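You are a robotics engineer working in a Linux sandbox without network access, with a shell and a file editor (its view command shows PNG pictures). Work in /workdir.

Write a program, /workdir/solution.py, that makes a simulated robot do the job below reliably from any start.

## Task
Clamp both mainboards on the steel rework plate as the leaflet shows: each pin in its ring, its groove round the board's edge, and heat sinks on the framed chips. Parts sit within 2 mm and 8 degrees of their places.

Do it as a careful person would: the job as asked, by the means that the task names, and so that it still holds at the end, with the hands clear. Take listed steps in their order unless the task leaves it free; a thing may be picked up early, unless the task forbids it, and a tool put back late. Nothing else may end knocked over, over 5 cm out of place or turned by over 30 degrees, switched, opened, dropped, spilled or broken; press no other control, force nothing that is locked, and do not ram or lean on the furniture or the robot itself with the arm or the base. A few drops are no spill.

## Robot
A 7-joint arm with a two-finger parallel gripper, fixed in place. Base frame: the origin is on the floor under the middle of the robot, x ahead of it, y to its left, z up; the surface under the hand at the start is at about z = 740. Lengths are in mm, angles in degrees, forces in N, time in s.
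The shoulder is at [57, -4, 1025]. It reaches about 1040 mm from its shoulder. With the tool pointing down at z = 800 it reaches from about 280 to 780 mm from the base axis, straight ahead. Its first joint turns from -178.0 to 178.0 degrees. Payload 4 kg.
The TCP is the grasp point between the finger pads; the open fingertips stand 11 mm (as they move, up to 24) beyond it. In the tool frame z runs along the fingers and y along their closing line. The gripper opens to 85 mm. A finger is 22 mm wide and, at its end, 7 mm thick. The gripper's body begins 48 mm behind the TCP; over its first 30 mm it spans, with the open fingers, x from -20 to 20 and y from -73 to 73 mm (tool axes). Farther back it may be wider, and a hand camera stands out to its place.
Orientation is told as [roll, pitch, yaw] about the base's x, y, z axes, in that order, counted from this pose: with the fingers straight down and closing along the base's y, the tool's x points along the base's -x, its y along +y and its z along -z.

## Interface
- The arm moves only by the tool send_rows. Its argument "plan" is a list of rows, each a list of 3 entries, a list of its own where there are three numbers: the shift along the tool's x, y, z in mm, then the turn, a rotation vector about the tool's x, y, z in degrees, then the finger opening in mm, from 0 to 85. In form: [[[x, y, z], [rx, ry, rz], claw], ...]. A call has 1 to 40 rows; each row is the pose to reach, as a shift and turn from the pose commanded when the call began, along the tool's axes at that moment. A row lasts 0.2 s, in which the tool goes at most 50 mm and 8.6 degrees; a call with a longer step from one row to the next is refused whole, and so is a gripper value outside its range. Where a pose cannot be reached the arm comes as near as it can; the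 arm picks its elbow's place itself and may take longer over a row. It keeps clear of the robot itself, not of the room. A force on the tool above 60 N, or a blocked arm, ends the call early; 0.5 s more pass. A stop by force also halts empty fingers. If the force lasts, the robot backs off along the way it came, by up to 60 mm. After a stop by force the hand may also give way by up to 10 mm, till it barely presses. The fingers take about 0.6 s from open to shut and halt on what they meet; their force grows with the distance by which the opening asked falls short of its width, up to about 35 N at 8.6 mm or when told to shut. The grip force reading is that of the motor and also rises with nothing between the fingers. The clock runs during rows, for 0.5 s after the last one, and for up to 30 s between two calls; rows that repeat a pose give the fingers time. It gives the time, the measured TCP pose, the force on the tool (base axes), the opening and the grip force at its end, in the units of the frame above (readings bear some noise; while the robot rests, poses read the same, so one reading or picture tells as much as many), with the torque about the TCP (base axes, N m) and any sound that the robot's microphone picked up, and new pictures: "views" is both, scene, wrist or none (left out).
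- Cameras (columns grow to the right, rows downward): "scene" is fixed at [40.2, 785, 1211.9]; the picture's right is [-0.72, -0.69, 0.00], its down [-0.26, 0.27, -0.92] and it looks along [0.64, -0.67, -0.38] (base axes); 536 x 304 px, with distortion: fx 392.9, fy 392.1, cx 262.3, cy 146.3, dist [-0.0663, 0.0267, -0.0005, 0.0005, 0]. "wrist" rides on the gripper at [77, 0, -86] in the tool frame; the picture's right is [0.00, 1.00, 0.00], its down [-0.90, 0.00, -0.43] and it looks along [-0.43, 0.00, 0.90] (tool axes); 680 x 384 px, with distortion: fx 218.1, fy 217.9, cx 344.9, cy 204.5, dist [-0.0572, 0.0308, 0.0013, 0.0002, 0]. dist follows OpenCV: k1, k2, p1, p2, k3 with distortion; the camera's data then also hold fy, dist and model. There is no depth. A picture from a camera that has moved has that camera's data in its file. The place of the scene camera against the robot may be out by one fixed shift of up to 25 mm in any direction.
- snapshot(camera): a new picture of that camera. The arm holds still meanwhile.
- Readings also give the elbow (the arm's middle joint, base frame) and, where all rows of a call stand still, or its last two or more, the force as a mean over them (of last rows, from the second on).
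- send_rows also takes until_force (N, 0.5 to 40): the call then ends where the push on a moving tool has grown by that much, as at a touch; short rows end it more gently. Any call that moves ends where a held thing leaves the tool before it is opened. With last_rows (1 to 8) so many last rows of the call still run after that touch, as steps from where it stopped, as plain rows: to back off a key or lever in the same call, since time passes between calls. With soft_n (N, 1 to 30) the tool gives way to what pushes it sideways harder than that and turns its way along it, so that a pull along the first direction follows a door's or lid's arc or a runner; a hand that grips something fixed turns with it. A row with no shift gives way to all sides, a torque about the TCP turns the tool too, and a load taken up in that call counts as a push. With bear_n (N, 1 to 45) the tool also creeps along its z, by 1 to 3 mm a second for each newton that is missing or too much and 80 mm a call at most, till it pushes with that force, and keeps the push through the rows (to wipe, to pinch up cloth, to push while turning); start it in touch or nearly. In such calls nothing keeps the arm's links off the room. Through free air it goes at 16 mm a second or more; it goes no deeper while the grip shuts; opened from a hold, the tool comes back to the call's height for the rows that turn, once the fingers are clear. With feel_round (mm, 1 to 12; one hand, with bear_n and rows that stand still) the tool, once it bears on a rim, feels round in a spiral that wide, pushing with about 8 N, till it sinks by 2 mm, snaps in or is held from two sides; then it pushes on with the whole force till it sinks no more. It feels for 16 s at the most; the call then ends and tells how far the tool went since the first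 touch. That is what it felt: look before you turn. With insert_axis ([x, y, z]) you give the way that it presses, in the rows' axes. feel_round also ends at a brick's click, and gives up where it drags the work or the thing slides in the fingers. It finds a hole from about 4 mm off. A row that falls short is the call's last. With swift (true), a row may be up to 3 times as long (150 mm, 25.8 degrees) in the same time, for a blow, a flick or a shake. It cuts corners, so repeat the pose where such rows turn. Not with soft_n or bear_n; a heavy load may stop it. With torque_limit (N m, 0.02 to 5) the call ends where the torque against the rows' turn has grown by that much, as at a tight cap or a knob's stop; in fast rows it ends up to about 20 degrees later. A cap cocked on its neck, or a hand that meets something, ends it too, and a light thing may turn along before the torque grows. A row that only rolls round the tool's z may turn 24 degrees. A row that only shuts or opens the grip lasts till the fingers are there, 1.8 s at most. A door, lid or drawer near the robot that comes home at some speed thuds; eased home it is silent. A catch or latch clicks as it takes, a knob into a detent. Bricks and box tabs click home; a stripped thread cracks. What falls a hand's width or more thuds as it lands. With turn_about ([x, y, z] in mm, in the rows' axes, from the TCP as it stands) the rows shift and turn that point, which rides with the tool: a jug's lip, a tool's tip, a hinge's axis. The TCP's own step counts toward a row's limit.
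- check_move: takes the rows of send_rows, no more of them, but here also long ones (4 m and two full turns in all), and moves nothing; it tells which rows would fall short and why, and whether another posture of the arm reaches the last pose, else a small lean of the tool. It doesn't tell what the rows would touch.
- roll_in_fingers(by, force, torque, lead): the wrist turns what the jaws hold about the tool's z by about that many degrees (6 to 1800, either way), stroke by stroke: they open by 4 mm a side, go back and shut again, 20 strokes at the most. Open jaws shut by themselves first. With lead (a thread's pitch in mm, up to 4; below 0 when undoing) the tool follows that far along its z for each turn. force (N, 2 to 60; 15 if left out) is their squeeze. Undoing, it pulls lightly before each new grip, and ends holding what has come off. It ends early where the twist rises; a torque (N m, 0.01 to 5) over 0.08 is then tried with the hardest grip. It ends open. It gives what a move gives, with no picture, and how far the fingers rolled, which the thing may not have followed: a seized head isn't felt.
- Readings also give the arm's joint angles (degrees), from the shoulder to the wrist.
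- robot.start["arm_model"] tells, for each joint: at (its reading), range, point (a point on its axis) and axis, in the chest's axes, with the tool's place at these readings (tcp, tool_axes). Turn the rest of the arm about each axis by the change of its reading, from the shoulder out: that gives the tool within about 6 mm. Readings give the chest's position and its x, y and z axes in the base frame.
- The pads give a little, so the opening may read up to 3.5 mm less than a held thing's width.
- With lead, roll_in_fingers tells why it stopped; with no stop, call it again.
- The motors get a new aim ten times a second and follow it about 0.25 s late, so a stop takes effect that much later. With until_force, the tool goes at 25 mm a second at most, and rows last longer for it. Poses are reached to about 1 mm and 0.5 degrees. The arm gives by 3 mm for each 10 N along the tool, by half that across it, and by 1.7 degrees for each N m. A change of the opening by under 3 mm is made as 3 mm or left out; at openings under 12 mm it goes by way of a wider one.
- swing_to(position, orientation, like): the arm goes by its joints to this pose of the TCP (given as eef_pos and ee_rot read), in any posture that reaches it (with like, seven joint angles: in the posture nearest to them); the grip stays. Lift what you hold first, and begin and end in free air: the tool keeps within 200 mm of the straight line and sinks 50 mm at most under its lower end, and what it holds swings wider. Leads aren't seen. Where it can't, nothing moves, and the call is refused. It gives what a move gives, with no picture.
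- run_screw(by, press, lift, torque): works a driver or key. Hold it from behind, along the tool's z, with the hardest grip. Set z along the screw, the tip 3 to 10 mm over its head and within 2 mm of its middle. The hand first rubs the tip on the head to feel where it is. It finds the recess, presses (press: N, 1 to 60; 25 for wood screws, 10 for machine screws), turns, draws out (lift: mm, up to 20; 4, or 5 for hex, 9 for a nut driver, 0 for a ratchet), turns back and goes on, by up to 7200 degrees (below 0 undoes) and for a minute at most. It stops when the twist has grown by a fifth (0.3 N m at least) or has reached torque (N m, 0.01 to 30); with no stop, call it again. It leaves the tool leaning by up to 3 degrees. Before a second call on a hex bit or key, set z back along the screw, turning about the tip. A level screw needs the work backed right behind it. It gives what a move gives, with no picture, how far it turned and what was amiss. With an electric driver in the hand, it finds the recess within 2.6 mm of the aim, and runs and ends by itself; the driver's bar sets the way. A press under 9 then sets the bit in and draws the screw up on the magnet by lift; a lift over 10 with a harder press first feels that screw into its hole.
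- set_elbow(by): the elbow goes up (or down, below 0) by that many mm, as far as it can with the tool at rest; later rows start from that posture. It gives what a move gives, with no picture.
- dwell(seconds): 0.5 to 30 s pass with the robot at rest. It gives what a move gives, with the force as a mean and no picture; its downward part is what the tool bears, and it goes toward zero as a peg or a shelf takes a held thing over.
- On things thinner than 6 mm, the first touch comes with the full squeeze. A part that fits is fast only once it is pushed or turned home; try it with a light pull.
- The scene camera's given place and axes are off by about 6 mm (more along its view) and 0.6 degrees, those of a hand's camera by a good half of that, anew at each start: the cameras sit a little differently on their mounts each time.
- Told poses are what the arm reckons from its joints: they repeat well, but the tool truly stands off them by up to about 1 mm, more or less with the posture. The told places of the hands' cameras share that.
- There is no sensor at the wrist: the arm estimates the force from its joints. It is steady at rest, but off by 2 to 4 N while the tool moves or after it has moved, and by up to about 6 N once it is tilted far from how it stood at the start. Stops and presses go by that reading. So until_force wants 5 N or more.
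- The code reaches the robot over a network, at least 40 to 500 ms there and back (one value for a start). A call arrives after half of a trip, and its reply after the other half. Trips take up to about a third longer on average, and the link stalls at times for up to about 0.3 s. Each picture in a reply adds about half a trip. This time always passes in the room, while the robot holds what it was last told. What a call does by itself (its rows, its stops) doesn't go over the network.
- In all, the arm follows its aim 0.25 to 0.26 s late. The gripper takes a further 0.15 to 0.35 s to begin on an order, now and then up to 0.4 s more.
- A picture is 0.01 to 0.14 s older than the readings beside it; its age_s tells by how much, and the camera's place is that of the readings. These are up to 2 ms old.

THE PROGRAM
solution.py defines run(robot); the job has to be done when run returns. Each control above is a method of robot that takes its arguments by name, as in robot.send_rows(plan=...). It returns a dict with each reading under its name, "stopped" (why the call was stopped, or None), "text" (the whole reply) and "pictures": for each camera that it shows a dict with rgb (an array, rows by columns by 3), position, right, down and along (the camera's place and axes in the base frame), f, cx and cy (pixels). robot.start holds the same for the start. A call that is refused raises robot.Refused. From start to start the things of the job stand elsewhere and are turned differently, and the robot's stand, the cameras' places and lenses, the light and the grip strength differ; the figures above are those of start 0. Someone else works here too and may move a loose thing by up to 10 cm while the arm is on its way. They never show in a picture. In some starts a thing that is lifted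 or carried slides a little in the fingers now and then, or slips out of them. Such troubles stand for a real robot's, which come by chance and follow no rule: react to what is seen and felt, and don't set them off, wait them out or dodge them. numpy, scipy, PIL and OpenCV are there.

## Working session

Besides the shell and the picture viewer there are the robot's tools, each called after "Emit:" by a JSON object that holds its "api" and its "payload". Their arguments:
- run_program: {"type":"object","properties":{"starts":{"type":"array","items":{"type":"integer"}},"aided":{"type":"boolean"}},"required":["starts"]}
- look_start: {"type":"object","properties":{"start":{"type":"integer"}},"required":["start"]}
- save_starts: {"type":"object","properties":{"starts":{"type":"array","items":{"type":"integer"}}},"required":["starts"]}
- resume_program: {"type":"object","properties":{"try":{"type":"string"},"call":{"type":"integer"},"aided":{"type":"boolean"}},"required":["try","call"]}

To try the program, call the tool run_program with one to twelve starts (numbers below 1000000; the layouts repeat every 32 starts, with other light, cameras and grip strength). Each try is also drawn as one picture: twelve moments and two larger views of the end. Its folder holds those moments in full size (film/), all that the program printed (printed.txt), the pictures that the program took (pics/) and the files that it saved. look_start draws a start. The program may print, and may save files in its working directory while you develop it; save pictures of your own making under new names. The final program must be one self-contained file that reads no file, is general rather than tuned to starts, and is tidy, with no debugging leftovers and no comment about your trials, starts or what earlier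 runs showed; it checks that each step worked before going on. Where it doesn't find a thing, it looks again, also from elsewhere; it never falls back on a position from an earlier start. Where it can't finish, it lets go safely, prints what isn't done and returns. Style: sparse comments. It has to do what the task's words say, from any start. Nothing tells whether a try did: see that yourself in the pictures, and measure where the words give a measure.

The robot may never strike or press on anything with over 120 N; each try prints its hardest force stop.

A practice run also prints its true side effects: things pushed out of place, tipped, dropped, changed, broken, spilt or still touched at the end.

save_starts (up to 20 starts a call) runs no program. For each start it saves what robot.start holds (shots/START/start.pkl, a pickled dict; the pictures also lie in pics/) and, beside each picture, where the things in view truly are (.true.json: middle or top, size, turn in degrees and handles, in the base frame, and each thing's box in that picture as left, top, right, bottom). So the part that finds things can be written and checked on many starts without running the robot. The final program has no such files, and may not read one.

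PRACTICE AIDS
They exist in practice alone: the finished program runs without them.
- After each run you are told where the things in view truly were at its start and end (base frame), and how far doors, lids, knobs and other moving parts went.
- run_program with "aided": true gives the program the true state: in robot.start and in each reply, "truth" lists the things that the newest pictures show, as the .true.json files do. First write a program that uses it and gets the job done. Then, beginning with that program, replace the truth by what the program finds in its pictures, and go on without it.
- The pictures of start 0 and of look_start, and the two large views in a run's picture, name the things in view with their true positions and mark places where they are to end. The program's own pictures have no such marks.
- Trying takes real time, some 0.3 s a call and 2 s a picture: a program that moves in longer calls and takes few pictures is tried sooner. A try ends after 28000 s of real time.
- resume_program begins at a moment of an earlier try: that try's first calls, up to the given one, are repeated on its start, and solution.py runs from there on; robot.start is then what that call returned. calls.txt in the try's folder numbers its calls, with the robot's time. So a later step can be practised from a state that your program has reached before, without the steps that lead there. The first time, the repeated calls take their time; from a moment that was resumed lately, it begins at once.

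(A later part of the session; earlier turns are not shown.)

```bash
cd /workdir && cat src/e_job.py
```

```text
@dataclass
class Held:
    """A thing in the fingers: its pose in the tool frame, and where the tool can put it back."""
    kind: Kind
    offset: Pose
    width: int
    home: Pose


class Hand:
    """Moves that keep clear of the work and watch the grip."""

    def __init__(self, robot, site):
        self.arm, self.site = Arm(robot), site
        self.planner = Planner(self.arm, site)
        self.mount, self.held = np.zeros(6), None

    def view(self):
        if "wrist" not in (self.arm.reply.get("pictures") or ()):
            self.move([self.arm.aim], until_force=15, look=True)
        return View(self.arm.reply["pictures"]["wrist"], self.arm.pose, self.arm.opening, self.mount)

    def solid(self, claw=None):
        """Points of the hand, with its fingers as they are and as asked, and of what it holds."""
        if self.held:
            return np.vstack([hand_points(self.held.width), self.held.offset(self.held.kind.hull())])
        return np.vstack([hand_points(round(x)) for x in (self.arm.claw, claw or self.arm.claw)])

    def move(self, path, claw=None, **options):
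        done = self.arm.follow(path, claw, **options)
        if self.held and (self.arm.opening < self.held.width - 3.7 or self.arm.reply["grip_force"] < 2):
            self.held = None
            raise Failed("a part slipped out of the fingers")
        return done

    def straight(self, goal, step=45.0, rest=0, **options):
        return self.move(self.arm.line(self.arm.aim, goal, step=step) + [goal] * rest, **options)

    def set_claw(self, claw):
        self.move([self.arm.aim] * 2, claw)

    def rise(self):
        goal = self.planner.hover(self.arm.aim, self.solid())
        if np.linalg.norm(goal.p - self.arm.aim.p) > 1.5 and not self.straight(goal, step=6):
            raise Failed("the hand is caught")

    def unwind(self):
        """A steep lean may flip the wrist. High over the table, swings back to the posture that the plans assume."""
        for point in (vec(440, 0, 1000), vec(400, 0, 1100)):
            if self.arm.flipped and not self.held:
                self.rise()
                self.straight(Pose(point, self.arm.aim.R))
                self.arm.swing(Pose(point, tool(180)))
                note("UNWIND", self.arm.reply["joint angles"])  # dev

    def go(self, goals, claw=None):
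        """Travels to the first of the goals that has a clear way, and gives the view from there."""
        self.unwind()
        arm, planner, solid = self.arm, self.planner, self.solid(claw)
        start = planner.hover(arm.aim, solid)
        for goal in goals:
            if arm.joints(goal) is None or not planner.free(goal, solid):
                continue
            for on_the_way in (claw, None):
                body = self.solid(on_the_way)
                if path := arm.route(start, goal, lambda x: planner.free(x, body)):
                    path = [start] + path if start.p[2] > arm.aim.p[2] + 2 else path
                    if on_the_way != claw:
                        path = [goal] if self.move(path) else None
                    if not (path and self.move(path + [goal] * 2, claw, look=True)):
                        raise Failed("the arm was stopped on its way")
                    return self.view()
        if claw is None or claw >= arm.claw:
            raise Failed("the arm has no clear way")
        self.straight(start)
        self.set_claw(claw)  # narrower fingers may find a way
        return self.go(goals)

    def look_at(self, point, slant, earlier=()):
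        return self.go(self.planner.viewpoints(point, slant, earlier, self.solid(85)), 85)

    def feel(self, goal, overshoot=4.0):
        """Comes straight down over goal until it bears lightly on something."""
        arm = self.arm
        for _ in range(5):
            above = goal.at_height(arm.aim.p[2] - 1)
            if self.move([above] + arm.line(above, goal.shifted(-overshoot * UP), step=0.7), until_force=5) and arm.pose.p[2] < arm.aim.p[2] + 1.5:
                break
            depth = arm.pose.p[2] - 2.2
            self.straight(arm.aim.at_height(depth), step=1.2, rest=1, until_force=15, look=True)
            note("   feel %.2f %.2f" % (depth + 2.2 - goal.p[2], arm.pose.p[2] - goal.p[2]), arm.reply["force"])  # dev
            if arm.pose.p[2] > depth + 1:
                return
        raise Failed("nothing was felt where a surface should be")

    def grasp(self, thing, plan):
        """From the hover over a thing, comes down round it and grips, in steps: a quick finger on a pin would kick the plate."""
        grip, goal = plan.grip, plan.start @ plan.grip.tool
        for _ in range(2):
            if self.straight(goal, step=4, rest=1, until_force=7) or np.linalg.norm(self.arm.pose.p - goal.p) < 1.5:
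                break
        else:
            raise Failed("the fingers met something on their way down")
        for spare in (4, 1, -2, -5):
            if spare < plan.start_spare:
                self.set_claw(grip.width + spare)
        note("   gripped", self.arm.opening, self.arm.reply["grip_force"], goal.local(self.arm.pose.p))  # dev
        if not grip.width - 3.6 < self.arm.opening < grip.width + 1.5:
            self.set_claw(grip.width + plan.start_spare)
            raise Failed("the fingers did not close on the part as planned")
        self.site.loose.remove(thing)
        self.held = Held(thing.kind, Pose(self.arm.pose.local(plan.start.p) * [1, 0, 1], grip.tool.R.T), grip.width, goal)

    def push(self, board, pusher, path):
        """Bears down behind a board, so that the fingertips can't ride over its edge, and pushes it with their narrow sides."""
        hands = [pose @ pusher.tool for pose in path]
        self.go([self.planner.hover(hands[0], hand_points(pusher.width))], pusher.width)
        self.straight(hands[0].shifted(7 * UP), step=4, until_force=7)
        self.feel(hands[0])
        done = self.move([hand.at_height(self.arm.pose.p[2] - 1.3) for hand in hands], until_force=16)
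        board.pose, board.sure = path[-1], False
        self.rise()
        if not done:
            raise Failed("a board met something as it was pushed")

    def release(self, spare):
        """Eases the press and lets go."""
        arm = self.arm
        if arm.aim.p[2] < arm.pose.p[2] - 0.3:
            self.move([Pose(arm.pose.p, arm.aim.R)], until_force=15)
        held, self.held = self.held, None
        self.set_claw(held.width + spare)

    def set_down(self, goal, spare):
        """Sets the held thing down with the tool at goal, as a loose thing."""
        held = self.held
        self.rise()
        self.go([self.planner.hover(goal, self.solid())])
        self.straight(goal.shifted(7 * UP), step=4, until_force=7)
        self.feel(goal, 7)
        self.site.loose.append(Thing(held.kind, Pose(self.arm.pose(held.offset.p), np.eye(3))))
        self.release(spare)
        self.rise()

    def come_clear(self):
        """Puts back what is held, or else lets it go as low as it can, and rises."""
        if self.held:
            try:
                self.set_down(self.held.home, 8)
            except Failed:
                if self.held:
                    self.straight(self.arm.aim.at_height(self.site.table), step=3, until_force=7)
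                    self.release(8)
        self.rise()


class Job:
    def __init__(self, robot):
        self.site = Site()
        self.hand = Hand(robot, self.site)
        self.arm, self.planner = self.hand.arm, self.hand.planner
        self.surveys, self.placings = 0, Counter()

    def find_mat(self):
        site, views = self.site, [self.hand.view()]
        for y in (0, 300, -300, None):
            try:
                site.find_mat(views)
                break
            except Failed:
                if y is None:
                    raise
                self.arm.swing(Pose(vec(420, y, 1080), tool(180)))
                views.append(self.hand.view())
        site.find_leaflet([])
        self.arm.swing(Pose(vec(440, site.mat.pose.p[1], 980), tool(180)))

    def survey(self):
        """Looks over the mat and round it, from other points each time."""
        site, views = self.site, []
        shift = rz(137 * self.surveys) @ [30 * min(self.surveys, 2), 0, 0]
        self.surveys += 1
        for x, y in ((-150, 180), (60, 180), (60, -180), (-150, -180)):
            point = site.mat.pose([x, y, 217]) + shift
            views.append(self.hand.go([Pose(point - [back, 0, 0], tool(180, tilt)) for back in (0, 50) for tilt in range(0, 26, 5)], 85))
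        return views

    def prepare(self):
        """Finds the work place, and calibrates the camera on the plate and its height by touch."""
        site, hand = self.site, self.hand
        overview = self.survey()
        site.find_mat(overview)
        site.find_leaflet(overview)
        site.find_plate(overview)
        middle, close = site.plate.p, []
        bearing = self.planner.bearing(middle)
        for n, yaw in enumerate(range(60, 301, 60)):
            height, side = ((150, 45), (190, -45))[n % 2]
            goals = [Pose(middle + (height + more) * UP - R @ (CAMERA + [-30, side, 0]), R)
                     for more in (0, 40) for R in (tool(bearing + yaw + turn) for turn in (0, 20, -20))]
            close.append(hand.go(goals, 85))
        site.calibrate(close)
        site.find_loose(overview)
        spots = site.plate(lattice([0], [0, -25, 25, -45, 45], [0]))
        spot = max(spots, key=lambda p: min(45, *(box.gap(p) for box in site.obstacles())))
        goal = Pose(spot + tip_length(16) * UP, tool(bearing + 180))
        hand.go([self.planner.hover(goal, hand_points(16))], 16)
        hand.straight(goal.shifted(10 * UP), step=4, until_force=7)
        hand.feel(goal, 10)
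        site.level = self.arm.pose.p[2] - tip_length(self.arm.opening)
        note("level", site.level)  # dev
        hand.rise()
        site.calibrate(close)
        site.find_mat(overview)
        site.find_leaflet(overview)
        site.find_loose(overview)

    def look_again(self):
        site, views = self.site, self.survey()
        try:
            site.track_plate(views)
        except Failed:
            site.find_plate(views)
        site.find_loose(views)

    def inspect(self, thing):
        """Finds a loose thing's kind and pose from close by, with more views while there is doubt."""
        site, point, views, found = self.site, thing.pose.p, [], None
        others = site.small_things(thing)
        if thing.kind.family == "board":
            for slant in (0, 35, 35):
                views.append(self.hand.look_at(point, slant, views).without(others))
            found = recognise_board(thing.kind, views, point, site.board_heights(point))
        else:
            for n in range(7):
                views.append(self.hand.look_at(point, 35 if n < 3 else 48, views).without(others))
                if n >= 1 + (thing.kind.family == "sink"):
                    found, margin = recognise(thing.kind.colour, views, point, site.floors)
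                    if margin > (0.2 if found and found.pose.tilt < 10 else 0.5) or (n > 2 + site.failures(thing) and not found):
                        break
        if not found:
            site.loose.remove(thing)
            site.setbacks.append(point)
            raise Failed(f"no {thing.kind.colour} {thing.kind.family} is where one was seen")
        thing.kind, thing.pose, thing.sure = found.kind, found.pose, True

    def pick(self, thing, plan):
        """Grips the thing after a last look at it. False if it has moved since the plan was made."""
        hand, claw = self.hand, plan.grip.width + plan.start_spare
        hover = self.planner.hover(plan.start @ plan.grip.tool, hand_points(plan.grip.width))
        view = hand.go([hover], claw).without(self.site.small_things(thing))
        if not (self.site.nearly_placed(thing) or in_sight(thing, view)):
            before = thing.pose
            self.inspect(thing)
            if np.linalg.norm(thing.pose.p - before.p) > 2:
                return False
            hand.go([hover], claw)
        hand.grasp(thing, plan)
        return True

    def lift(self, thing):
        if thing.kind.family == "board" and abs(thing.pose.p[2] - self.site.level - 3.7) < 1.2:
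            self.site.stands.append(Box(thing.pose.at_height(self.site.level - 2), vec(14, 24, 4)))
        if thing.kind.round:
            self.unhook(thing)
        self.hand.rise()

    def unhook(self, pin):
        """Slides a gripped pin off a board's edge, so that it can be lifted."""
        for board in (x for x in self.site.things() if x.sure and x.kind.family == "board"):
            pose = board.pose.levelled()
            local = pose.local(pin.pose.p)
            beyond = abs(local[:2]) - board.kind.size[:2] / 2
            if 0 < beyond.max() < 9 and pin.pose.p[2] < self.site.level + 10:
                out = pose.R[:, beyond.argmax()] * np.sign(local[beyond.argmax()])
                self.hand.held.home = self.arm.aim.shifted((12 - beyond.max()) * out)
                self.hand.straight(self.hand.held.home, step=2)

    def gauge(self, place, rest=None):
        """Measures the plate and the held thing in one picture; gives the place's pose and the thing's pose relative to it.
        With rest, the thing is known to be that far above its place."""
        view, held = self.hand.view(), self.hand.held
        pose = self.arm.pose @ held.offset
        target = (self.site.track_plate([view], [Thing(held.kind, pose)]) @ self.site.target(place)).levelled()
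        if rest is not None:
            pose = pose.at_height(target.p[2] + rest)
        pose = refine_held(held.kind, view, pose)
        before = held.offset  # dev
        if not pose:
            raise Failed(f"the {place.name} doesn't sit in the fingers as it should")
        held.offset = self.arm.pose.inverse() @ pose
        error = target.inverse() @ pose
        note("   gauge", "in hand", held.offset.p - before.p, "error", error.p, rotvec(error.R))  # dev
        return target, error

    def holding_at(self, pose):
        """The tool's pose with the held thing at that pose."""
        return pose @ self.hand.held.offset.inverse()

    def seat_board(self, place):
        """Lowers a board onto its pegs, anew while it lands on top of them."""
        hand, allowance = self.hand, np.zeros(3)
        target, _ = self.gauge(place)
        for _ in range(5):
            hand.straight(self.holding_at(target.shifted(7 * UP)), step=4, rest=2, until_force=7, look=True)
            target, _ = self.gauge(place)
            hand.feel(self.holding_at(target.shifted(allowance)))
            target, error = self.gauge(place)
            if error.p[2] < 1.6 and abs(error.p[:2]).max() < 1:
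                return
            allowance -= target.R @ (np.clip(error.p, -0.8, 0.8) * [0.5, 0.5, 0])
            hand.straight(self.arm.aim.shifted(7 * UP), step=3)
        raise Failed(f"the {place.name} doesn't go onto its pegs")

    def seat_pin(self, place):
        """Sets a pin on the plate outside its ring and slides it in, so that its groove takes the board's edge."""
        hand, arm = self.hand, self.arm
        target, _ = self.gauge(place)
        outside = self.holding_at(target @ place.entry())
        hand.straight(outside.shifted(6 * UP), step=4, until_force=7)
        hand.feel(outside)
        level, allowance = arm.pose.p[2] + 0.1, np.zeros(3)
        target, error = self.gauge(place, 0)
        hand.move([arm.aim.at_height(level)], until_force=15)
        for _ in range(4):
            before = error.p[0]
            for out, step in ((np.clip(before, 1.4, 4.5), 1.5), (PIN_SLACK, 1)):
                riding = max(arm.pose.p[2] - level - 0.1, 0)
                start = arm.aim.at_height(np.clip(arm.aim.p[2] - riding, level - 0.9, level))
                goal = self.holding_at(target.shifted(out * target.R[:, 0] + allowance)).at_height(start.p[2])
                hand.move([start] + arm.line(start, goal, step=step) + [goal], until_force=20, look=out < 1)
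                note("   slid %.1f: riding %.2f aim %.2f -> %.2f" % (out, riding, start.p[2] - level, arm.pose.p[2] - level))  # dev
            target, error = self.gauge(place, 0)
            if abs(error.p[1]) < 0.7 and not PIN_SLACK + 0.4 < error.p[0] < before - 0.3:  # there, or stopped by the board
                return
            allowance = 0.7 * np.clip(arm.aim.p - arm.pose.p, -0.8, 0.8) * [1, 1, 0]

    def seat_sink(self, place):
        """Dips a corner of a heat sink into the chip's frame and slides it into the frame's corner. Let go, it settles flat."""
        hand, arm, entry = self.hand, self.arm, place.entry()
        target, _ = self.gauge(place)
        hand.straight(self.holding_at(target @ entry).shifted(6 * UP), step=4, until_force=7)
        hand.feel(self.holding_at(target @ entry))
        hand.move([Pose(arm.pose.p + 0.3 * UP, arm.aim.R)], until_force=15, look=True)
        before = np.inf
        for _ in range(4):
            target, error = self.gauge(place, entry.p[2])
            short = (SINK_SLIDE + 0.5 - (error.p - entry.p) * place.inward) * [1, 1, 0]
            note("   short", short)  # dev
            if not 0.45 < short.max() < before - 0.3:  # there, or stopped by the frame
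                return
            before = short.max()
            hand.straight(arm.aim.shifted(target.R @ (place.inward * np.maximum(short, 0))), step=0.8, rest=1, until_force=9, look=True)

    def measure(self, place, views):
        """A placed thing's pose in the plate's frame, or None if it doesn't show there."""
        site, kind = self.site, place.kind
        others = [Thing(x.kind, site.plate @ pose) for x, pose in site.placed.items() if x is not place and x.board]
        views = [view.without(others if kind.family == "board" else []) for view in views]
        pose = kind.top.search(views, site.plate @ site.placed[place], 5, 0.5)[0]
        pose, share = kind.top.fit(views, pose, [1, 1, 1, FIRM, FIRM, FIRM] if kind.round else [1, 1, 1, 2, 2, 2])
        error = (site.plate @ site.target(place)).inverse() @ pose  # dev
        note("   audit", place.name, error.p, rotvec(error.R), "share %.2f" % share)  # dev
        return site.plate.inverse() @ pose if share > 0.4 else None

    def sits_well(self, place, pose, strict):
        """Whether a thing is within the 2 mm and 8 degrees asked for, with a margin for the doubt of measuring."""
        if pose is None:
            return False
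        error = self.site.target(place).inverse() @ pose
        shift, height, turn = (1.4, 0.7, 3.5) if strict else (1.75, 1.1, 6.5)
        lined_up = place.kind.round or turn_between(error.R, np.eye(3)) < turn
        return np.linalg.norm(error.p[:2]) < shift and abs(error.p[2]) < height and lined_up

    def overlook(self, board, side, doubted):
        """A view of a board with the whole plate round it, and the plate's pose in that view."""
        site, goals = self.site, []
        yaw = site.plate.yaw + 90 + 180 * (abs(wrap(site.plate.yaw - 90 - self.planner.bearing(site.plate.p))) > 90)
        for tilt, turn in itertools.product((0, 8, 16), (0, 15, -15)):
            R = tool(yaw + turn, tilt, self.planner.bearing(site.plate.p))
            eye = site.plate(board.pose.p * [0.8, 0, 0]) + tool(yaw) @ [75 - abs(side) / 2, side, -142 - tilt]
            goals.append(Pose(eye - R @ CAMERA, R))
        view = self.hand.go(goals, 85)
        return view, site.track_plate([view], doubted=doubted)

    def audit(self, board, strict=()):
        """Checks a board and all that is on it. What is amiss in two pairs of views counts as loose again, and with the board all does."""
        site, sights = self.site, []
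        doubtful = group = [place for place in PLACES if place in site.placed and board in (place, place.board)]
        for side in (65, 30):
            sights += [self.overlook(board, x, group) for x in (side, -side)]
            views = [view.moved(site.plate @ plate.inverse()) for view, plate in sights]
            poses = {place: self.measure(place, views) for place in group}
            heights = [pose.p[2] - place.pose.p[2] for place, pose in poses.items() if pose]
            poses = {place: pose and pose.shifted(-np.median(heights + [0, 0]) * UP) for place, pose in poses.items()}
            for place in doubtful:
                if self.sits_well(place, poses[place], place in strict):
                    site.placed[place] = poses[place].levelled().at_height(place.pose.p[2])
                    doubtful = [x for x in doubtful if x is not place]
            if not doubtful:
                return
        for place in group if board in doubtful else doubtful:
            note("AMISS", place.name)  # dev
            last = site.placed.pop(place)
            site.loose.append(Thing(place.kind, site.plate @ (poses[place] or last), poses[place] is not None))

    def choose(self, place):
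        """The loose thing to handle next for a place: one that is in the way, or else the nearest that may suit."""
        site = self.site
        spot = Box(site.plate @ site.target(place), place.kind.size / 2)
        things = [x for x in site.loose if x.kind is place.kind]
        things = things or [x for x in site.loose if not x.sure and x.kind in WARM_KINDS and place.kind in WARM_KINDS]
        if not things:
            raise Failed(f"no part is in sight for the {place.name}")
        thing = min(things, key=lambda x: (site.failures(x) // 2, spot.gap(x.pose.p)))
        strays = [x for x in site.loose if x is not thing and x.kind.family != "board" and not (place.board and site.nearly_placed(x))]
        return min([x for x in strays if spot.gap(x.pose.p) < 24] + [thing], key=lambda x: site.failures(x) // 3), thing

    def advance(self, place):
        """One step toward filling a place: a close look at a thing, setting it aside upright, or placing it."""
        thing, wanted = self.choose(place)
        note("==", place.name, thing.kind.colour, thing.kind.size[0], thing.pose.p, thing.sure)  # dev
        try:
            if not thing.sure:
                self.inspect(thing)
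            elif plan := thing is wanted and thing.pose.tilt < 50 and self.planner.direct(thing, place):
                note("   plan", plan.grip.tool.p, "yaw %.0f" % (plan.start @ plan.grip.tool).yaw, plan.start_spare, plan.end_spare)  # dev
                if self.pick(thing, plan):
                    self.seat(thing, place, plan)
            else:
                self.set_aside(thing)
        except Failed:
            if thing.sure:
                self.site.setbacks.append(thing.pose.p)
            raise

    def seat(self, thing, place, plan):
        """Brings the gripped thing to its place. A small part gets up to three tries for a close fit."""
        site, hand = self.site, self.hand
        self.lift(thing)
        hand.go([self.planner.hover(self.holding_at(site.plate @ site.target(place) @ place.entry()), hand.solid())])
        {"board": self.seat_board, "pin": self.seat_pin, "sink": self.seat_sink}[place.kind.family](place)
        hand.release(plan.end_spare)
        site.placed[place] = site.target(place)
        self.placings[place] += 1
        hand.rise()
        self.audit(place.board or place, [place] if place.board and self.placings[place] < 3 else [])

    def set_aside(self, thing):
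        """Moves a thing to a clear spot; where the fingers have no room for that, turns to its neighbours."""
        near = [x for x in self.site.loose if x is not thing and np.linalg.norm(x.pose.p - thing.pose.p) < thing.kind.size[1] / 2 + 45]
        if unsure := [x for x in near if not x.sure and self.site.failures(x) < 2]:
            self.inspect(unsure[0])
            return
        if way := thing.kind.family == "board" and self.planner.slide(thing):
            note("   slide", way[0].tool.p, way[1][-1].p, way[1][-1].yaw, len(way[1]))  # dev
            self.hand.push(thing, *way)
            return
        for other in [thing] + near:
            if plan := other.sure and other.kind.family != "board" and self.planner.restage(other):
                note("   restage", plan.grip.tool.p, "slants %.0f %.0f" % (180 - (plan.start @ plan.grip.tool).tilt, 180 - (plan.end @ plan.grip.tool).tilt), "end tilt %.0f" % plan.end.tilt, plan.end.p)  # dev
                if self.pick(other, plan):
                    self.lift(other)
                    self.hand.set_down(plan.end @ plan.grip.tool, plan.end_spare)
                    self.site.setbacks += [plan.end.p] * bool(plan.start.tilt < 10)
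                return
        raise Failed(f"the fingers can't get at a {thing.kind.colour} {thing.kind.family}")

    def open_places(self):
        return [place for place in PLACES if place not in self.site.placed]

    def begin(self):
        self.find_mat()
        for tries_left in (2, 1, 0):
            try:
                return self.prepare()
            except Failed as trouble:
                note("TROUBLE", trouble)  # dev
                if not tries_left:
                    raise
                self.hand.rise()

    def work(self):
        self.begin()
        steps, stale, checked = Counter(), False, False
        while not checked:
            place = next(iter(self.open_places()), None)
            steps[place] += 1
            if steps[place] > 60:
                raise Failed("too many tries")
            try:
                if stale:
                    self.hand.come_clear()
                    self.look_again()
                    stale = False
                if place:
                    self.advance(place)
                else:
                    for board in BOARDS:
                        self.audit(board)
                    checked = not self.open_places()
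            except Failed as trouble:
                print(f"Looking again: {trouble}.")
                steps[place] += 3
                stale = True

    def withdraw(self):
        self.hand.come_clear()
        point = vec(440, self.arm.aim.p[1], 960)
        self.hand.go([Pose(point, tool(180)), self.arm.aim.at_height(960)], 85)


def run(robot):
    robot = Logged(robot)  # dev
    job = Job(robot)
    robot.job = job  # dev
    try:
        job.work()
        print("Both boards are clamped and all heat sinks are in place.")
    except Exception as trouble:
        import traceback; traceback.print_exc(file=__import__("sys").stdout)  # dev
        print(f"Stopped: {trouble}. Not done: {', '.join(place.name for place in job.open_places()) or 'the last check'}.")
    finally:  # dev
        robot.save()  # dev
    try:
        if job.site.leaflet:
            job.withdraw()
    except Exception as trouble:
        print(f"The hand could not withdraw: {trouble}.")
    robot.save(True)  # dev
```

```bash
cd /workdir && cat src/b_w_things.py; cat dev/strip.py; ls runs/066_start234/pics | tail -150 | tr '\n' ' '
```

```text
BEVEL = 1.6
FIN_PITCH = 7 / 24
SEAT = 0.15  # height of a chip's top over the middle of a board
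SINK_SLIDE = 1.8
PIN_SLACK = 0.45  # so that a board, which has play on its pegs, does not bump its pins


@dataclass(eq=False)
class Kind:
    """A sort of thing. Its frame has the origin in its middle and z up; a heat sink's fins run along y."""
    colour: str
    family: str
    size: np.ndarray
    top: Lines

    @property
    def round(self):
        return self.family == "pin"

    @cache
    def hull(self, grown=0.0):
        x, y, z = self.size / 2 + grown
        if self.round:
            return np.array([rz(a) @ [x, 0, h] for a in range(0, 360, 10) for h in (-z, z)])
        return lattice([-x, x], [-y, y], [-z, z])

    def depth(self, R):
        """How far it reaches below its middle in that attitude."""
        return (self.hull() @ R[2]).max()

    def at_rest(self, R):
        """The nearest attitude in which it stays put on a level top."""
        up = R[2]
        if self.round and abs(up[2]) < 0.7:
            face = unit(up * [1, 1, 0])
        else:
            face = np.sign(up) * (np.arange(3) == (2 if self.round else abs(up).argmax()))
        return align(R @ face, UP) @ R


@dataclass(eq=False)
class Thing:
    kind: Kind
    pose: Pose
    sure: bool = False


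@dataclass(eq=False)
class Place:
    """Where a thing belongs, in the plate's frame. A pin's x points away from its board."""
    name: str
    kind: Kind
    pose: Pose
    board: "Place" = None

    @property
    def ring(self):
        """The middle of a pin's ring. The plate's print is a little smaller than the layout that its pegs give."""
        return self.pose.p * [0.9895, 0.984, 0]

    @property
    def inward(self):
        return np.sign(self.board.pose.p - self.pose.p) * [1, 1, 0]

    def entry(self):
        """How the thing is set down before it is slid home, relative to its place: a pin outside its ring,
        a heat sink leant onto one corner, which keeps the fingers off the pins."""
        if self.kind.family != "sink":
            return Pose(vec(8 * self.kind.round, 0, 0), np.eye(3))
        corner, R = (self.inward - UP) * self.kind.size / 2, spin(14 * unit(np.cross(UP, self.inward)))
        return Pose(corner - R @ corner - SINK_SLIDE * self.inward, R)


def sink_kind(width):
    fins, along = width * FIN_PITCH * vec(-1.5, -0.5, 0.5, 1.5), width * np.linspace(-0.35, 0.35, 5)
    lines = [Lines.of(lattice(fins, along, [5.5]), vec(1, 0, 0), BRIGHT, width * FIN_PITCH / 2)]
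    for s in (-1, 1):
        lines.append(Lines.of(lattice(np.r_[fins - 0.25, fins + 0.25], [s * width / 2], [5.5]), vec(0, -s, 0), WARM, 0.9, True))
        lines.append(Lines.of(lattice([s * width / 2], along, [5.5]), vec(-s, 0, 0), WARM, 0.9, True))
    return Kind("copper", "sink", vec(width, width, 11), Lines.join(lines))


PINS = {colour: Kind(colour, "pin", vec(15, 15, 16), Lines.ring(8 * UP, 3.65, WHITE, 1.8)) for colour in ("red", "blue", "yellow")}
LARGE, SMALL = sink_kind(16), sink_kind(11)
WARM_KINDS = [LARGE, SMALL, PINS["yellow"]]


def leaflet_steps():
    """The places, step by step as on the leaflet."""
    layout = {"customer": ("grey", -56, [(-6, 15), (8, -20)],
                           [("yellow", 0, 16), ("blue", 0, -16), ("blue", 180, -2), ("red", 90, 6), ("red", 270, 4)]),
              "donor": ("green", 56, [(4, -16), (8, 21)], [("blue", 0, 6), ("blue", 180, 0), ("red", 90, -6), ("red", 270, -5)])}
    boards, pins, sinks = [], [], []
    for name, (colour, x, chips, rings) in layout.items():
        top = Lines.join([Lines.frame(vec(*chips[0], 1.46), (8.82, 8.82), 7, WHITE, 1.2),
                          Lines.frame(vec(*chips[1], 1.46), (6.33, 6.33), 5, WHITE, 1.2),
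                          Lines.frame(-0.57 * UP, (22.42, 34.36), 12, TAN, 1.2)])
        board = Place(f"{name} board", Kind(colour, "board", vec(46, 70, 3.4), top), Pose(vec(x, 0, 5.7), np.eye(3)))
        boards.append([board])
        pins.append([Place(f"{tint} pin of the {name} board", PINS[tint],
                           Pose(vec(x, 0, 8) + rz(side) @ [39.35 if side % 180 else 27.35, along, 0], rz(side)), board)
                     for tint, side, along in rings])
        sinks.append([Place(f"{size} heat sink of the {name} board", kind, board.pose.shifted([*chip, SEAT + 5.5]), board)
                      for size, kind, chip in zip(("large", "small"), (LARGE, SMALL), chips)])
    return boards + pins + sinks


STEPS = leaflet_steps()
PLACES = [place for step in STEPS for place in step]
BOARDS = [place for place in PLACES if place.kind.family == "board"]
PLATE_SIZE = vec(224, 136, 6)
PEGS = dict(zip(BOARDS, ([(17.9, 28.7), (-15.6, -28.2)], [(-17.8, 23.8), (15.9, -28.5)])))
RINGS = [Lines.ring(place.ring, 8.67, {"red": RED, "blue": BLUE, "yellow": WARM}[place.kind.colour], 1.4)
         for place in PLACES if place.kind.round]
PLATE = Lines.join(RINGS + [Lines.frame(-0.15 * UP, (111.6, 67.67), 16, RED, 1.2, True)])
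ATTITUDES = [rz(a) @ spin(b * axis) for a in range(0, 360, 15) for b in (0, 25, 45, 65, 90) for axis in (vec(1, 0, 0), vec(0.7, 0.7, 0))]
QUARTER_TURNS = Rotation.create_group("O").as_matrix().round()
FIRM = 1e-3


def painted(colour, rgb):
    """Where a picture shows a part of that colour, with its flanks, which mirror the mat."""
    r, g, b = np.moveaxis(rgb, -1, 0)
    if colour == "red":
        return (r > 1.35 * np.maximum(g, b) + 8) & (g < 1.25 * b + 8) | (np.maximum(g, b) < 28)
    if colour == "blue":
        return (b > 1.3 * g + 8) & (b > 1.35 * r)
    brown = (abs(r - 1.1 * g) < 0.2 * g) & (b > 0.68 * g) & (g < 100)
    mat_edge = brown & (opened(brown, 2).mean() > 0.02)
    green = (abs(r - 0.63 * g) < 0.26 * g) & (abs(b - 0.67 * g) < 0.19 * g)
    board = green & ((green & (g > 55)).mean() > 0.08)
    return (g > 1.13 * b + 3) & ((r > 0.9 * g) | (g < 80) | (b < 0.3 * g)) & ~mat_edge & ~board


def tangent_planes(view, colour, point):
    """Planes through the camera that touch the outline of the part nearest to point, as normals and offsets."""
    eye = view.camera.p
    distance, axes = np.linalg.norm(point - eye), align(-UP, unit(point - eye))
    span = np.arange(-27, 27.1, 0.3)
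    flat = lattice(span, span, [0]).reshape(len(span), len(span), 3)
    rgb, seen = view.colours(point + flat @ axes.T)
    mask = opened(closed(painted(colour, cv2.GaussianBlur(rgb, (0, 0), 1.2)) & seen, 2), 4)
    ways = np.array([rz(a)[:, 0] for a in range(0, 360, 12)])
    for patches, least, grown in ((cv2.dilate(mask, disc(9)), 1500, 0), (opened(mask, 12), 900, 5)):  # joined up, or else split
        _, labels, stats, middles = cv2.connectedComponentsWithStats(patches)
        off = np.linalg.norm(middles * 0.3 - 27, axis=1) + 100 * (stats[:, cv2.CC_STAT_AREA] < least)
        if off[1:].min(initial=100) < 15:
            region = cv2.dilate(np.uint8(labels == 1 + off[1:].argmin()), disc(grown)) & mask > 0
            reach = flat[region] @ ways.T
            if np.ptp(reach, axis=0).max() < 29:
                break
    else:
        return None
    whole = cv2.erode(seen.astype(np.uint8), disc(5))[region][reach.argmax(0)] > 0
    if whole.mean() < 0.5:
        return None
    normals = (ways + np.outer(reach.max(0) / distance, UP))[whole] @ axes.T
    normals /= np.linalg.norm(normals, axis=1, keepdims=True)
    return normals, normals @ eye


def fit_solid(kind, planes, attitudes, floor=None):
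    """The pose in which the solid touches all the planes, and the miss. On a floor it may only turn about the upright."""
    normals, offsets = map(np.concatenate, zip(*planes))
    inverse = np.linalg.pinv(normals)

    def room(R):
        return offsets - BEVEL - (normals @ R @ kind.hull(-BEVEL).T).max(1)

    def polish(R):
        def misses(x):
            rest = 0.002 * x[4:] if floor is None else [8 * (x[2] - floor - kind.depth(R)), 10 * x[4], 10 * x[5]]
            return np.r_[room(spin(x[4:]) @ R) - normals @ x[:3] - x[3], 3 * x[3], rest]

        start = np.r_[inverse @ room(R), np.zeros(4)]
        if floor is not None:
            start[2] = floor + kind.depth(R)
        found = least_squares(misses, start, loss="soft_l1", f_scale=0.4, x_scale=[1, 1, 1, 1, 8, 8, 8], max_nfev=25)
        return Pose(found.x[:3], spin(found.x[4:]) @ R), abs(found.fun).mean()

    likely = sorted(attitudes, key=lambda R: (room(R) - normals @ (inverse @ room(R))).std())[:3]
    return min(map(polish, likely), key=lambda x: x[1])


def facing(view, pose, normal):
    return unit(view.camera.p - pose.p) @ pose.R @ normal


def fin_evidence(kind, views, pose):
    """Positive where the faces that should show fins in that pose do."""
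    width, total = kind.size[0], 0
    phase = np.linspace(-1.4375, 1.4375, 24)
    x = phase * width * FIN_PITCH
    patches = [(UP, lattice(x, s * width * np.linspace(0.15, 0.38, 5), [5.5])) for s in (-1, 1)]
    patches += [(vec(0, s, 0), lattice(x, [s * width / 2], np.linspace(1.2, 4.2, 5))) for s in (-1, 1)]
    for view, (normal, points) in itertools.product(views, patches):
        profile = view.colours(pose(points).reshape(len(x), -1, 3))[0][..., 1].mean(1)
        ripple = profile - np.polyval(np.polyfit(x, profile, 2), x)
        swing = 2 * abs(ripple @ np.exp(2j * np.pi * phase)) / (profile + 10).sum()
        square_on = facing(view, pose, normal)
        total += np.clip(4 * (square_on - 0.45), 0, 1) * np.clip(12 * (1.01 - square_on), 0.3, 1) * (min(swing, 0.2) - 0.05)
    return 4 * total


def head_evidence(kind, views, pose):
    """Positive where the pin's white ring and its groove lie as in that pose."""
    total = 0
    rim = np.array([rz(a) @ [7, 0, 0] for a in range(0, 360, 10)])
    for view in views:
        end_on = facing(view, pose, UP)
        if end_on > 0.45:
            total += kind.top.fit([view], pose, [1, 1, FIRM, FIRM, FIRM, FIRM])[1] - 0.4
        if abs(end_on) < 0.6:
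            side = rim[facing(view, pose, rim.T) > -1]
            head, groove = (np.ptp(view.colours(pose([side + z * UP]))[0], axis=-1).mean() for z in (3.5, -3.5))
            total += (head - groove) / (head + groove + 10)
    return total


def upright_pin(kind, views, point, floors):
    """The pose of a pin of that kind that stands near point, by its white ring; None if there is none."""
    tries = [kind.top.search(views, Pose(vec(*point[:2], floor + 8), np.eye(3)), 7, 0.5) for floor in floors(point)]
    guess = max(tries, key=lambda x: x[1])[0]
    pose, share = kind.top.fit(views, guess, [1, 1, 1, FIRM, FIRM, FIRM])
    head = pose([[rz(a) @ [5.8, 0, 8] for a in range(0, 360, 20)]])
    coloured = np.mean([painted(kind.colour, view.colours(head)[0]) for view in views])
    note("   upright", kind.colour, pose.p, "dz %.2f share %.2f coloured %.2f" % (pose.p[2] - guess.p[2], share, coloured))  # dev
    return pose.at_height(guess.p[2]) if share > 0.7 and coloured > 0.6 and abs(pose.p[2] - guess.p[2]) < 0.8 else None


def recognise(colour, views, point, floors):
    """The small part near point, and by how much its top is told from its other faces. None if no part fits."""
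    pin = PINS.get(colour, PINS["yellow"])
    if pose := upright_pin(pin, views, point, floors):
        return Thing(pin, pose, True), 1
    outlines = [(view, tangent_planes(view, colour, point)) for view in views]
    views, planes = [v for v, x in outlines if x], [x for _, x in outlines if x]
    if len(views) < 2:
        return None, 0
    kinds = WARM_KINDS if colour in ("copper", "yellow") else [PINS[colour]]
    kind, pose, miss = min(((kind, *fit_solid(kind, planes, ATTITUDES)) for kind in kinds), key=lambda x: x[2])
    if miss > 0.8:
        return None, 0
    R = kind.at_rest(pose.R)
    foot = pose.p[2] - kind.depth(R)
    floor = min(floors(pose.p), key=lambda z: abs(z + 1 - foot))
    floor = floor if abs(floor + 1 - foot) < 3.5 else foot
    level, level_miss = fit_solid(kind, planes, [R], floor)
    if level_miss < 1.3 * miss + 0.1 or turn_between(R, pose.R) < 11:
        pose = Pose(level.p, kind.at_rest(level.R)).at_height(floor + kind.depth(R))
    evidence = head_evidence if kind.round else fin_evidence
    turns = [np.eye(3), spin([180, 0, 0])] if kind.round else [Q for Q in QUARTER_TURNS if np.allclose(abs(Q) @ kind.size, kind.size)]
    ranked = sorted(((evidence(kind, views, pose.turned(Q)), pose.R @ Q) for Q in turns), key=lambda x: -x[0])
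    score, R = ranked[0]
    rival = next(s for s, other in ranked if other[:, 2] @ R[:, 2] < 0.5 or abs(other[:, 1] @ R[:, 1]) < 0.5)
    if kind.round and abs(R[2, 2]) < 0.99:
        R = R @ rz(heading(R[2]))
    note("   recognise", colour, kind.size[0], pose.p, "up", R[:, 2], "miss %.2f/%.2f margin %.2f views %d" % (miss, level_miss, score - rival, len(views)))  # dev
    return Thing(kind, Pose(pose.p, R), True), score - rival


def recognise_board(kind, views, point, heights):
    """The board near point, sought in the first view and then fitted to all. None if it isn't there."""
    tries = [kind.top.search(views[:1], Pose(vec(*point[:2], z), np.eye(3)), 10, 1, range(0, 360, 3)) for z in heights]
    pose = max(tries, key=lambda x: x[1])[0]
    pose = kind.top.fit(views[:1], pose, [1, 1, 2, 3, 3, 2])[0]
    sight = views[0].camera.p - pose.p
    shifts = np.outer(np.arange(-8, 8, 0.4), sight / sight[2])
    pose, share = kind.top.fit(views, pose.shifted(shifts[kind.top.scores(views[1:], pose, shifts).argmax()]), [1, 1, 1, 2, 2, 2])
    note("   board", kind.colour, [round(x[1], 2) for x in tries], pose.p, "yaw %.1f tilt %.1f share %.2f" % (pose.yaw, pose.tilt, share))  # dev
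    height = min(heights, key=lambda z: abs(z - pose.p[2]))
    if pose.tilt < 2 and abs(height - pose.p[2]) < 1.5:
        pose = pose.levelled().at_height(height)
    return Thing(kind, pose, True) if share > 0.45 else None


def refine_held(kind, view, pose):
    """The pose of a thing in the fingers, or None. Where fins don't show or glare hides a pin's ring, the given pose stands."""
    if kind.family == "sink":
        fins = kind.top.only(~kind.top.edge)
        shifts = np.outer(np.linspace(-0.45, 0.45, 13) * kind.size[0] * FIN_PITCH, pose.R[:, 0])
        found, share = fins.fit([view], pose.shifted(shifts[fins.scores([view], pose, shifts).argmax()]), [1] + [FIRM] * 5)
        note("   held share %.2f" % share)  # dev
        return found if share > 0.6 else pose
    turns, slack = ((0,), [1, 1] + [FIRM] * 4) if kind.round else ((-2, 0, 2), np.ones(6))
    found, share = kind.top.fit([view], kind.top.search([view], pose, 6, 0.4, turns)[0], slack)
    note("   held share %.2f" % share)  # dev
    glare = kind.round and view.sample(WHITE, view.project(pose([8 * UP])))[0] > 150
    return found if share > 0.35 else pose if glare else None


def in_sight(thing, view):
    """Whether the view shows the thing where it is thought to be."""
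    kind = thing.kind
    if kind.family == "board":
        return kind.top.fit([view], thing.pose, [1, 1, 1, FIRM, FIRM, 1])[1] > 0.4
    planes = tangent_planes(view, kind.colour, thing.pose.p)
    if planes is None:
        return False
    normals, offsets = planes
    miss = np.median(abs(offsets - BEVEL - (normals @ thing.pose(kind.hull(-BEVEL)).T).max(1)))
    note("   in sight %.2f" % miss)  # dev
    return miss < 1.5
"""usage: strip.py RUN FROM TO [cols] [scale] -> /tmp/a.png montage of the wrist pictures"""
exec(open('/workdir/dev/lib.py').read())
run,a,b=sys.argv[1],int(sys.argv[2]),int(sys.argv[3]); cols=int(sys.argv[4]) if len(sys.argv)>4 else 5; sc=float(sys.argv[5]) if len(sys.argv)>5 else 0.7
T={int(l.split()[0]):l.split()[1] for l in open(f'/workdir/runs/{run}/calls.txt')}
ims=[]
for f in sorted(glob.glob(f'/workdir/runs/{run}/pics/*_wrist.png')):
    n=int(f.split('/')[-1].split('_')[0])
    if a<=n<=b:
        im=np.array(Image.open(f).convert('RGB'))[20:330,130:560]
        im=cv2.resize(im,None,fx=sc,fy=sc,interpolation=cv2.INTER_AREA)
        cv2.putText(im,f'{n} {T.get(n,"")}',(2,12),0,.45,(255,255,0),1,16); ims.append(im)
print(len(ims)); mont(ims,cols)
419_wrist.json 419_wrist.png 420_wrist.json 420_wrist.png 421_wrist.json 421_wrist.png 422_wrist.json 422_wrist.png 423_wrist.json 423_wrist.png 424_wrist.json 424_wrist.png 425_wrist.json 425_wrist.png 426_wrist.json 426_wrist.png 427_wrist.json 427_wrist.png 428_wrist.json 428_wrist.png 429_wrist.json 429_wrist.png 430_wrist.json 430_wrist.png 431_wrist.json 431_wrist.png 432_wrist.json 432_wrist.png 434_wrist.json 434_wrist.png 435_wrist.json 435_wrist.png 436_wrist.json 436_wrist.png 437_wrist.json 437_wrist.png 438_wrist.json 438_wrist.png 439_wrist.json 439_wrist.png 440_wrist.json 440_wrist.png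 441_wrist.json 441_wrist.png 442_wrist.json 442_wrist.png 443_wrist.json 443_wrist.png 444_wrist.json 444_wrist.png 445_wrist.json 445_wrist.png 446_wrist.json 446_wrist.png 447_wrist.json 447_wrist.png 449_wrist.json 449_wrist.png 450_wrist.json 450_wrist.png 451_wrist.json 451_wrist.png 452_wrist.json 452_wrist.png 453_wrist.json 453_wrist.png 454_wrist.json 454_wrist.png 455_wrist.json 455_wrist.png 456_wrist.json 456_wrist.png 457_wrist.json 457_wrist.png 458_wrist.json 458_wrist.png 459_wrist.json 459_wrist.png 460_wrist.json 460_wrist.png 461_wrist.json 461_wrist.png 462_wrist.json 462_wrist.png 464_wrist.json 464_wrist.png 465_wrist.json 465_wrist.png 466_wrist.json 466_wrist.png 467_wrist.json 467_wrist.png 468_wrist.json 468_wrist.png 469_wrist.json 469_wrist.png 470_wrist.json 470_wrist.png 471_wrist.json 471_wrist.png 472_wrist.json 472_wrist.png 473_wrist.json 473_wrist.png 474_wrist.json 474_wrist.png 475_wrist.json 475_wrist.png 476_wrist.json 476_wrist.png 478_wrist.json 478_wrist.png 479_wrist.json 479_wrist.png 480_wrist.json 480_wrist.png 481_wrist.json 481_wrist.png 482_wrist.json 482_wrist.png 483_wrist.json 483_wrist.png 484_wrist.json 484_wrist.png 485_wrist.json 485_wrist.png 486_wrist.json 486_wrist.png 487_wrist.json 487_wrist.png 488_wrist.json 488_wrist.png 489_wrist.json 489_wrist.png 490_wrist.json 490_wrist.png 491_wrist.json 491_wrist.png 492_wrist.json 492_wrist.png 493_wrist.json 493_wrist.png 494_wrist.json 494_wrist.png 496_wrist.json 496_wrist.png 497_wrist.json 497_wrist.png 498_wrist.json 498_wrist.png 
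```

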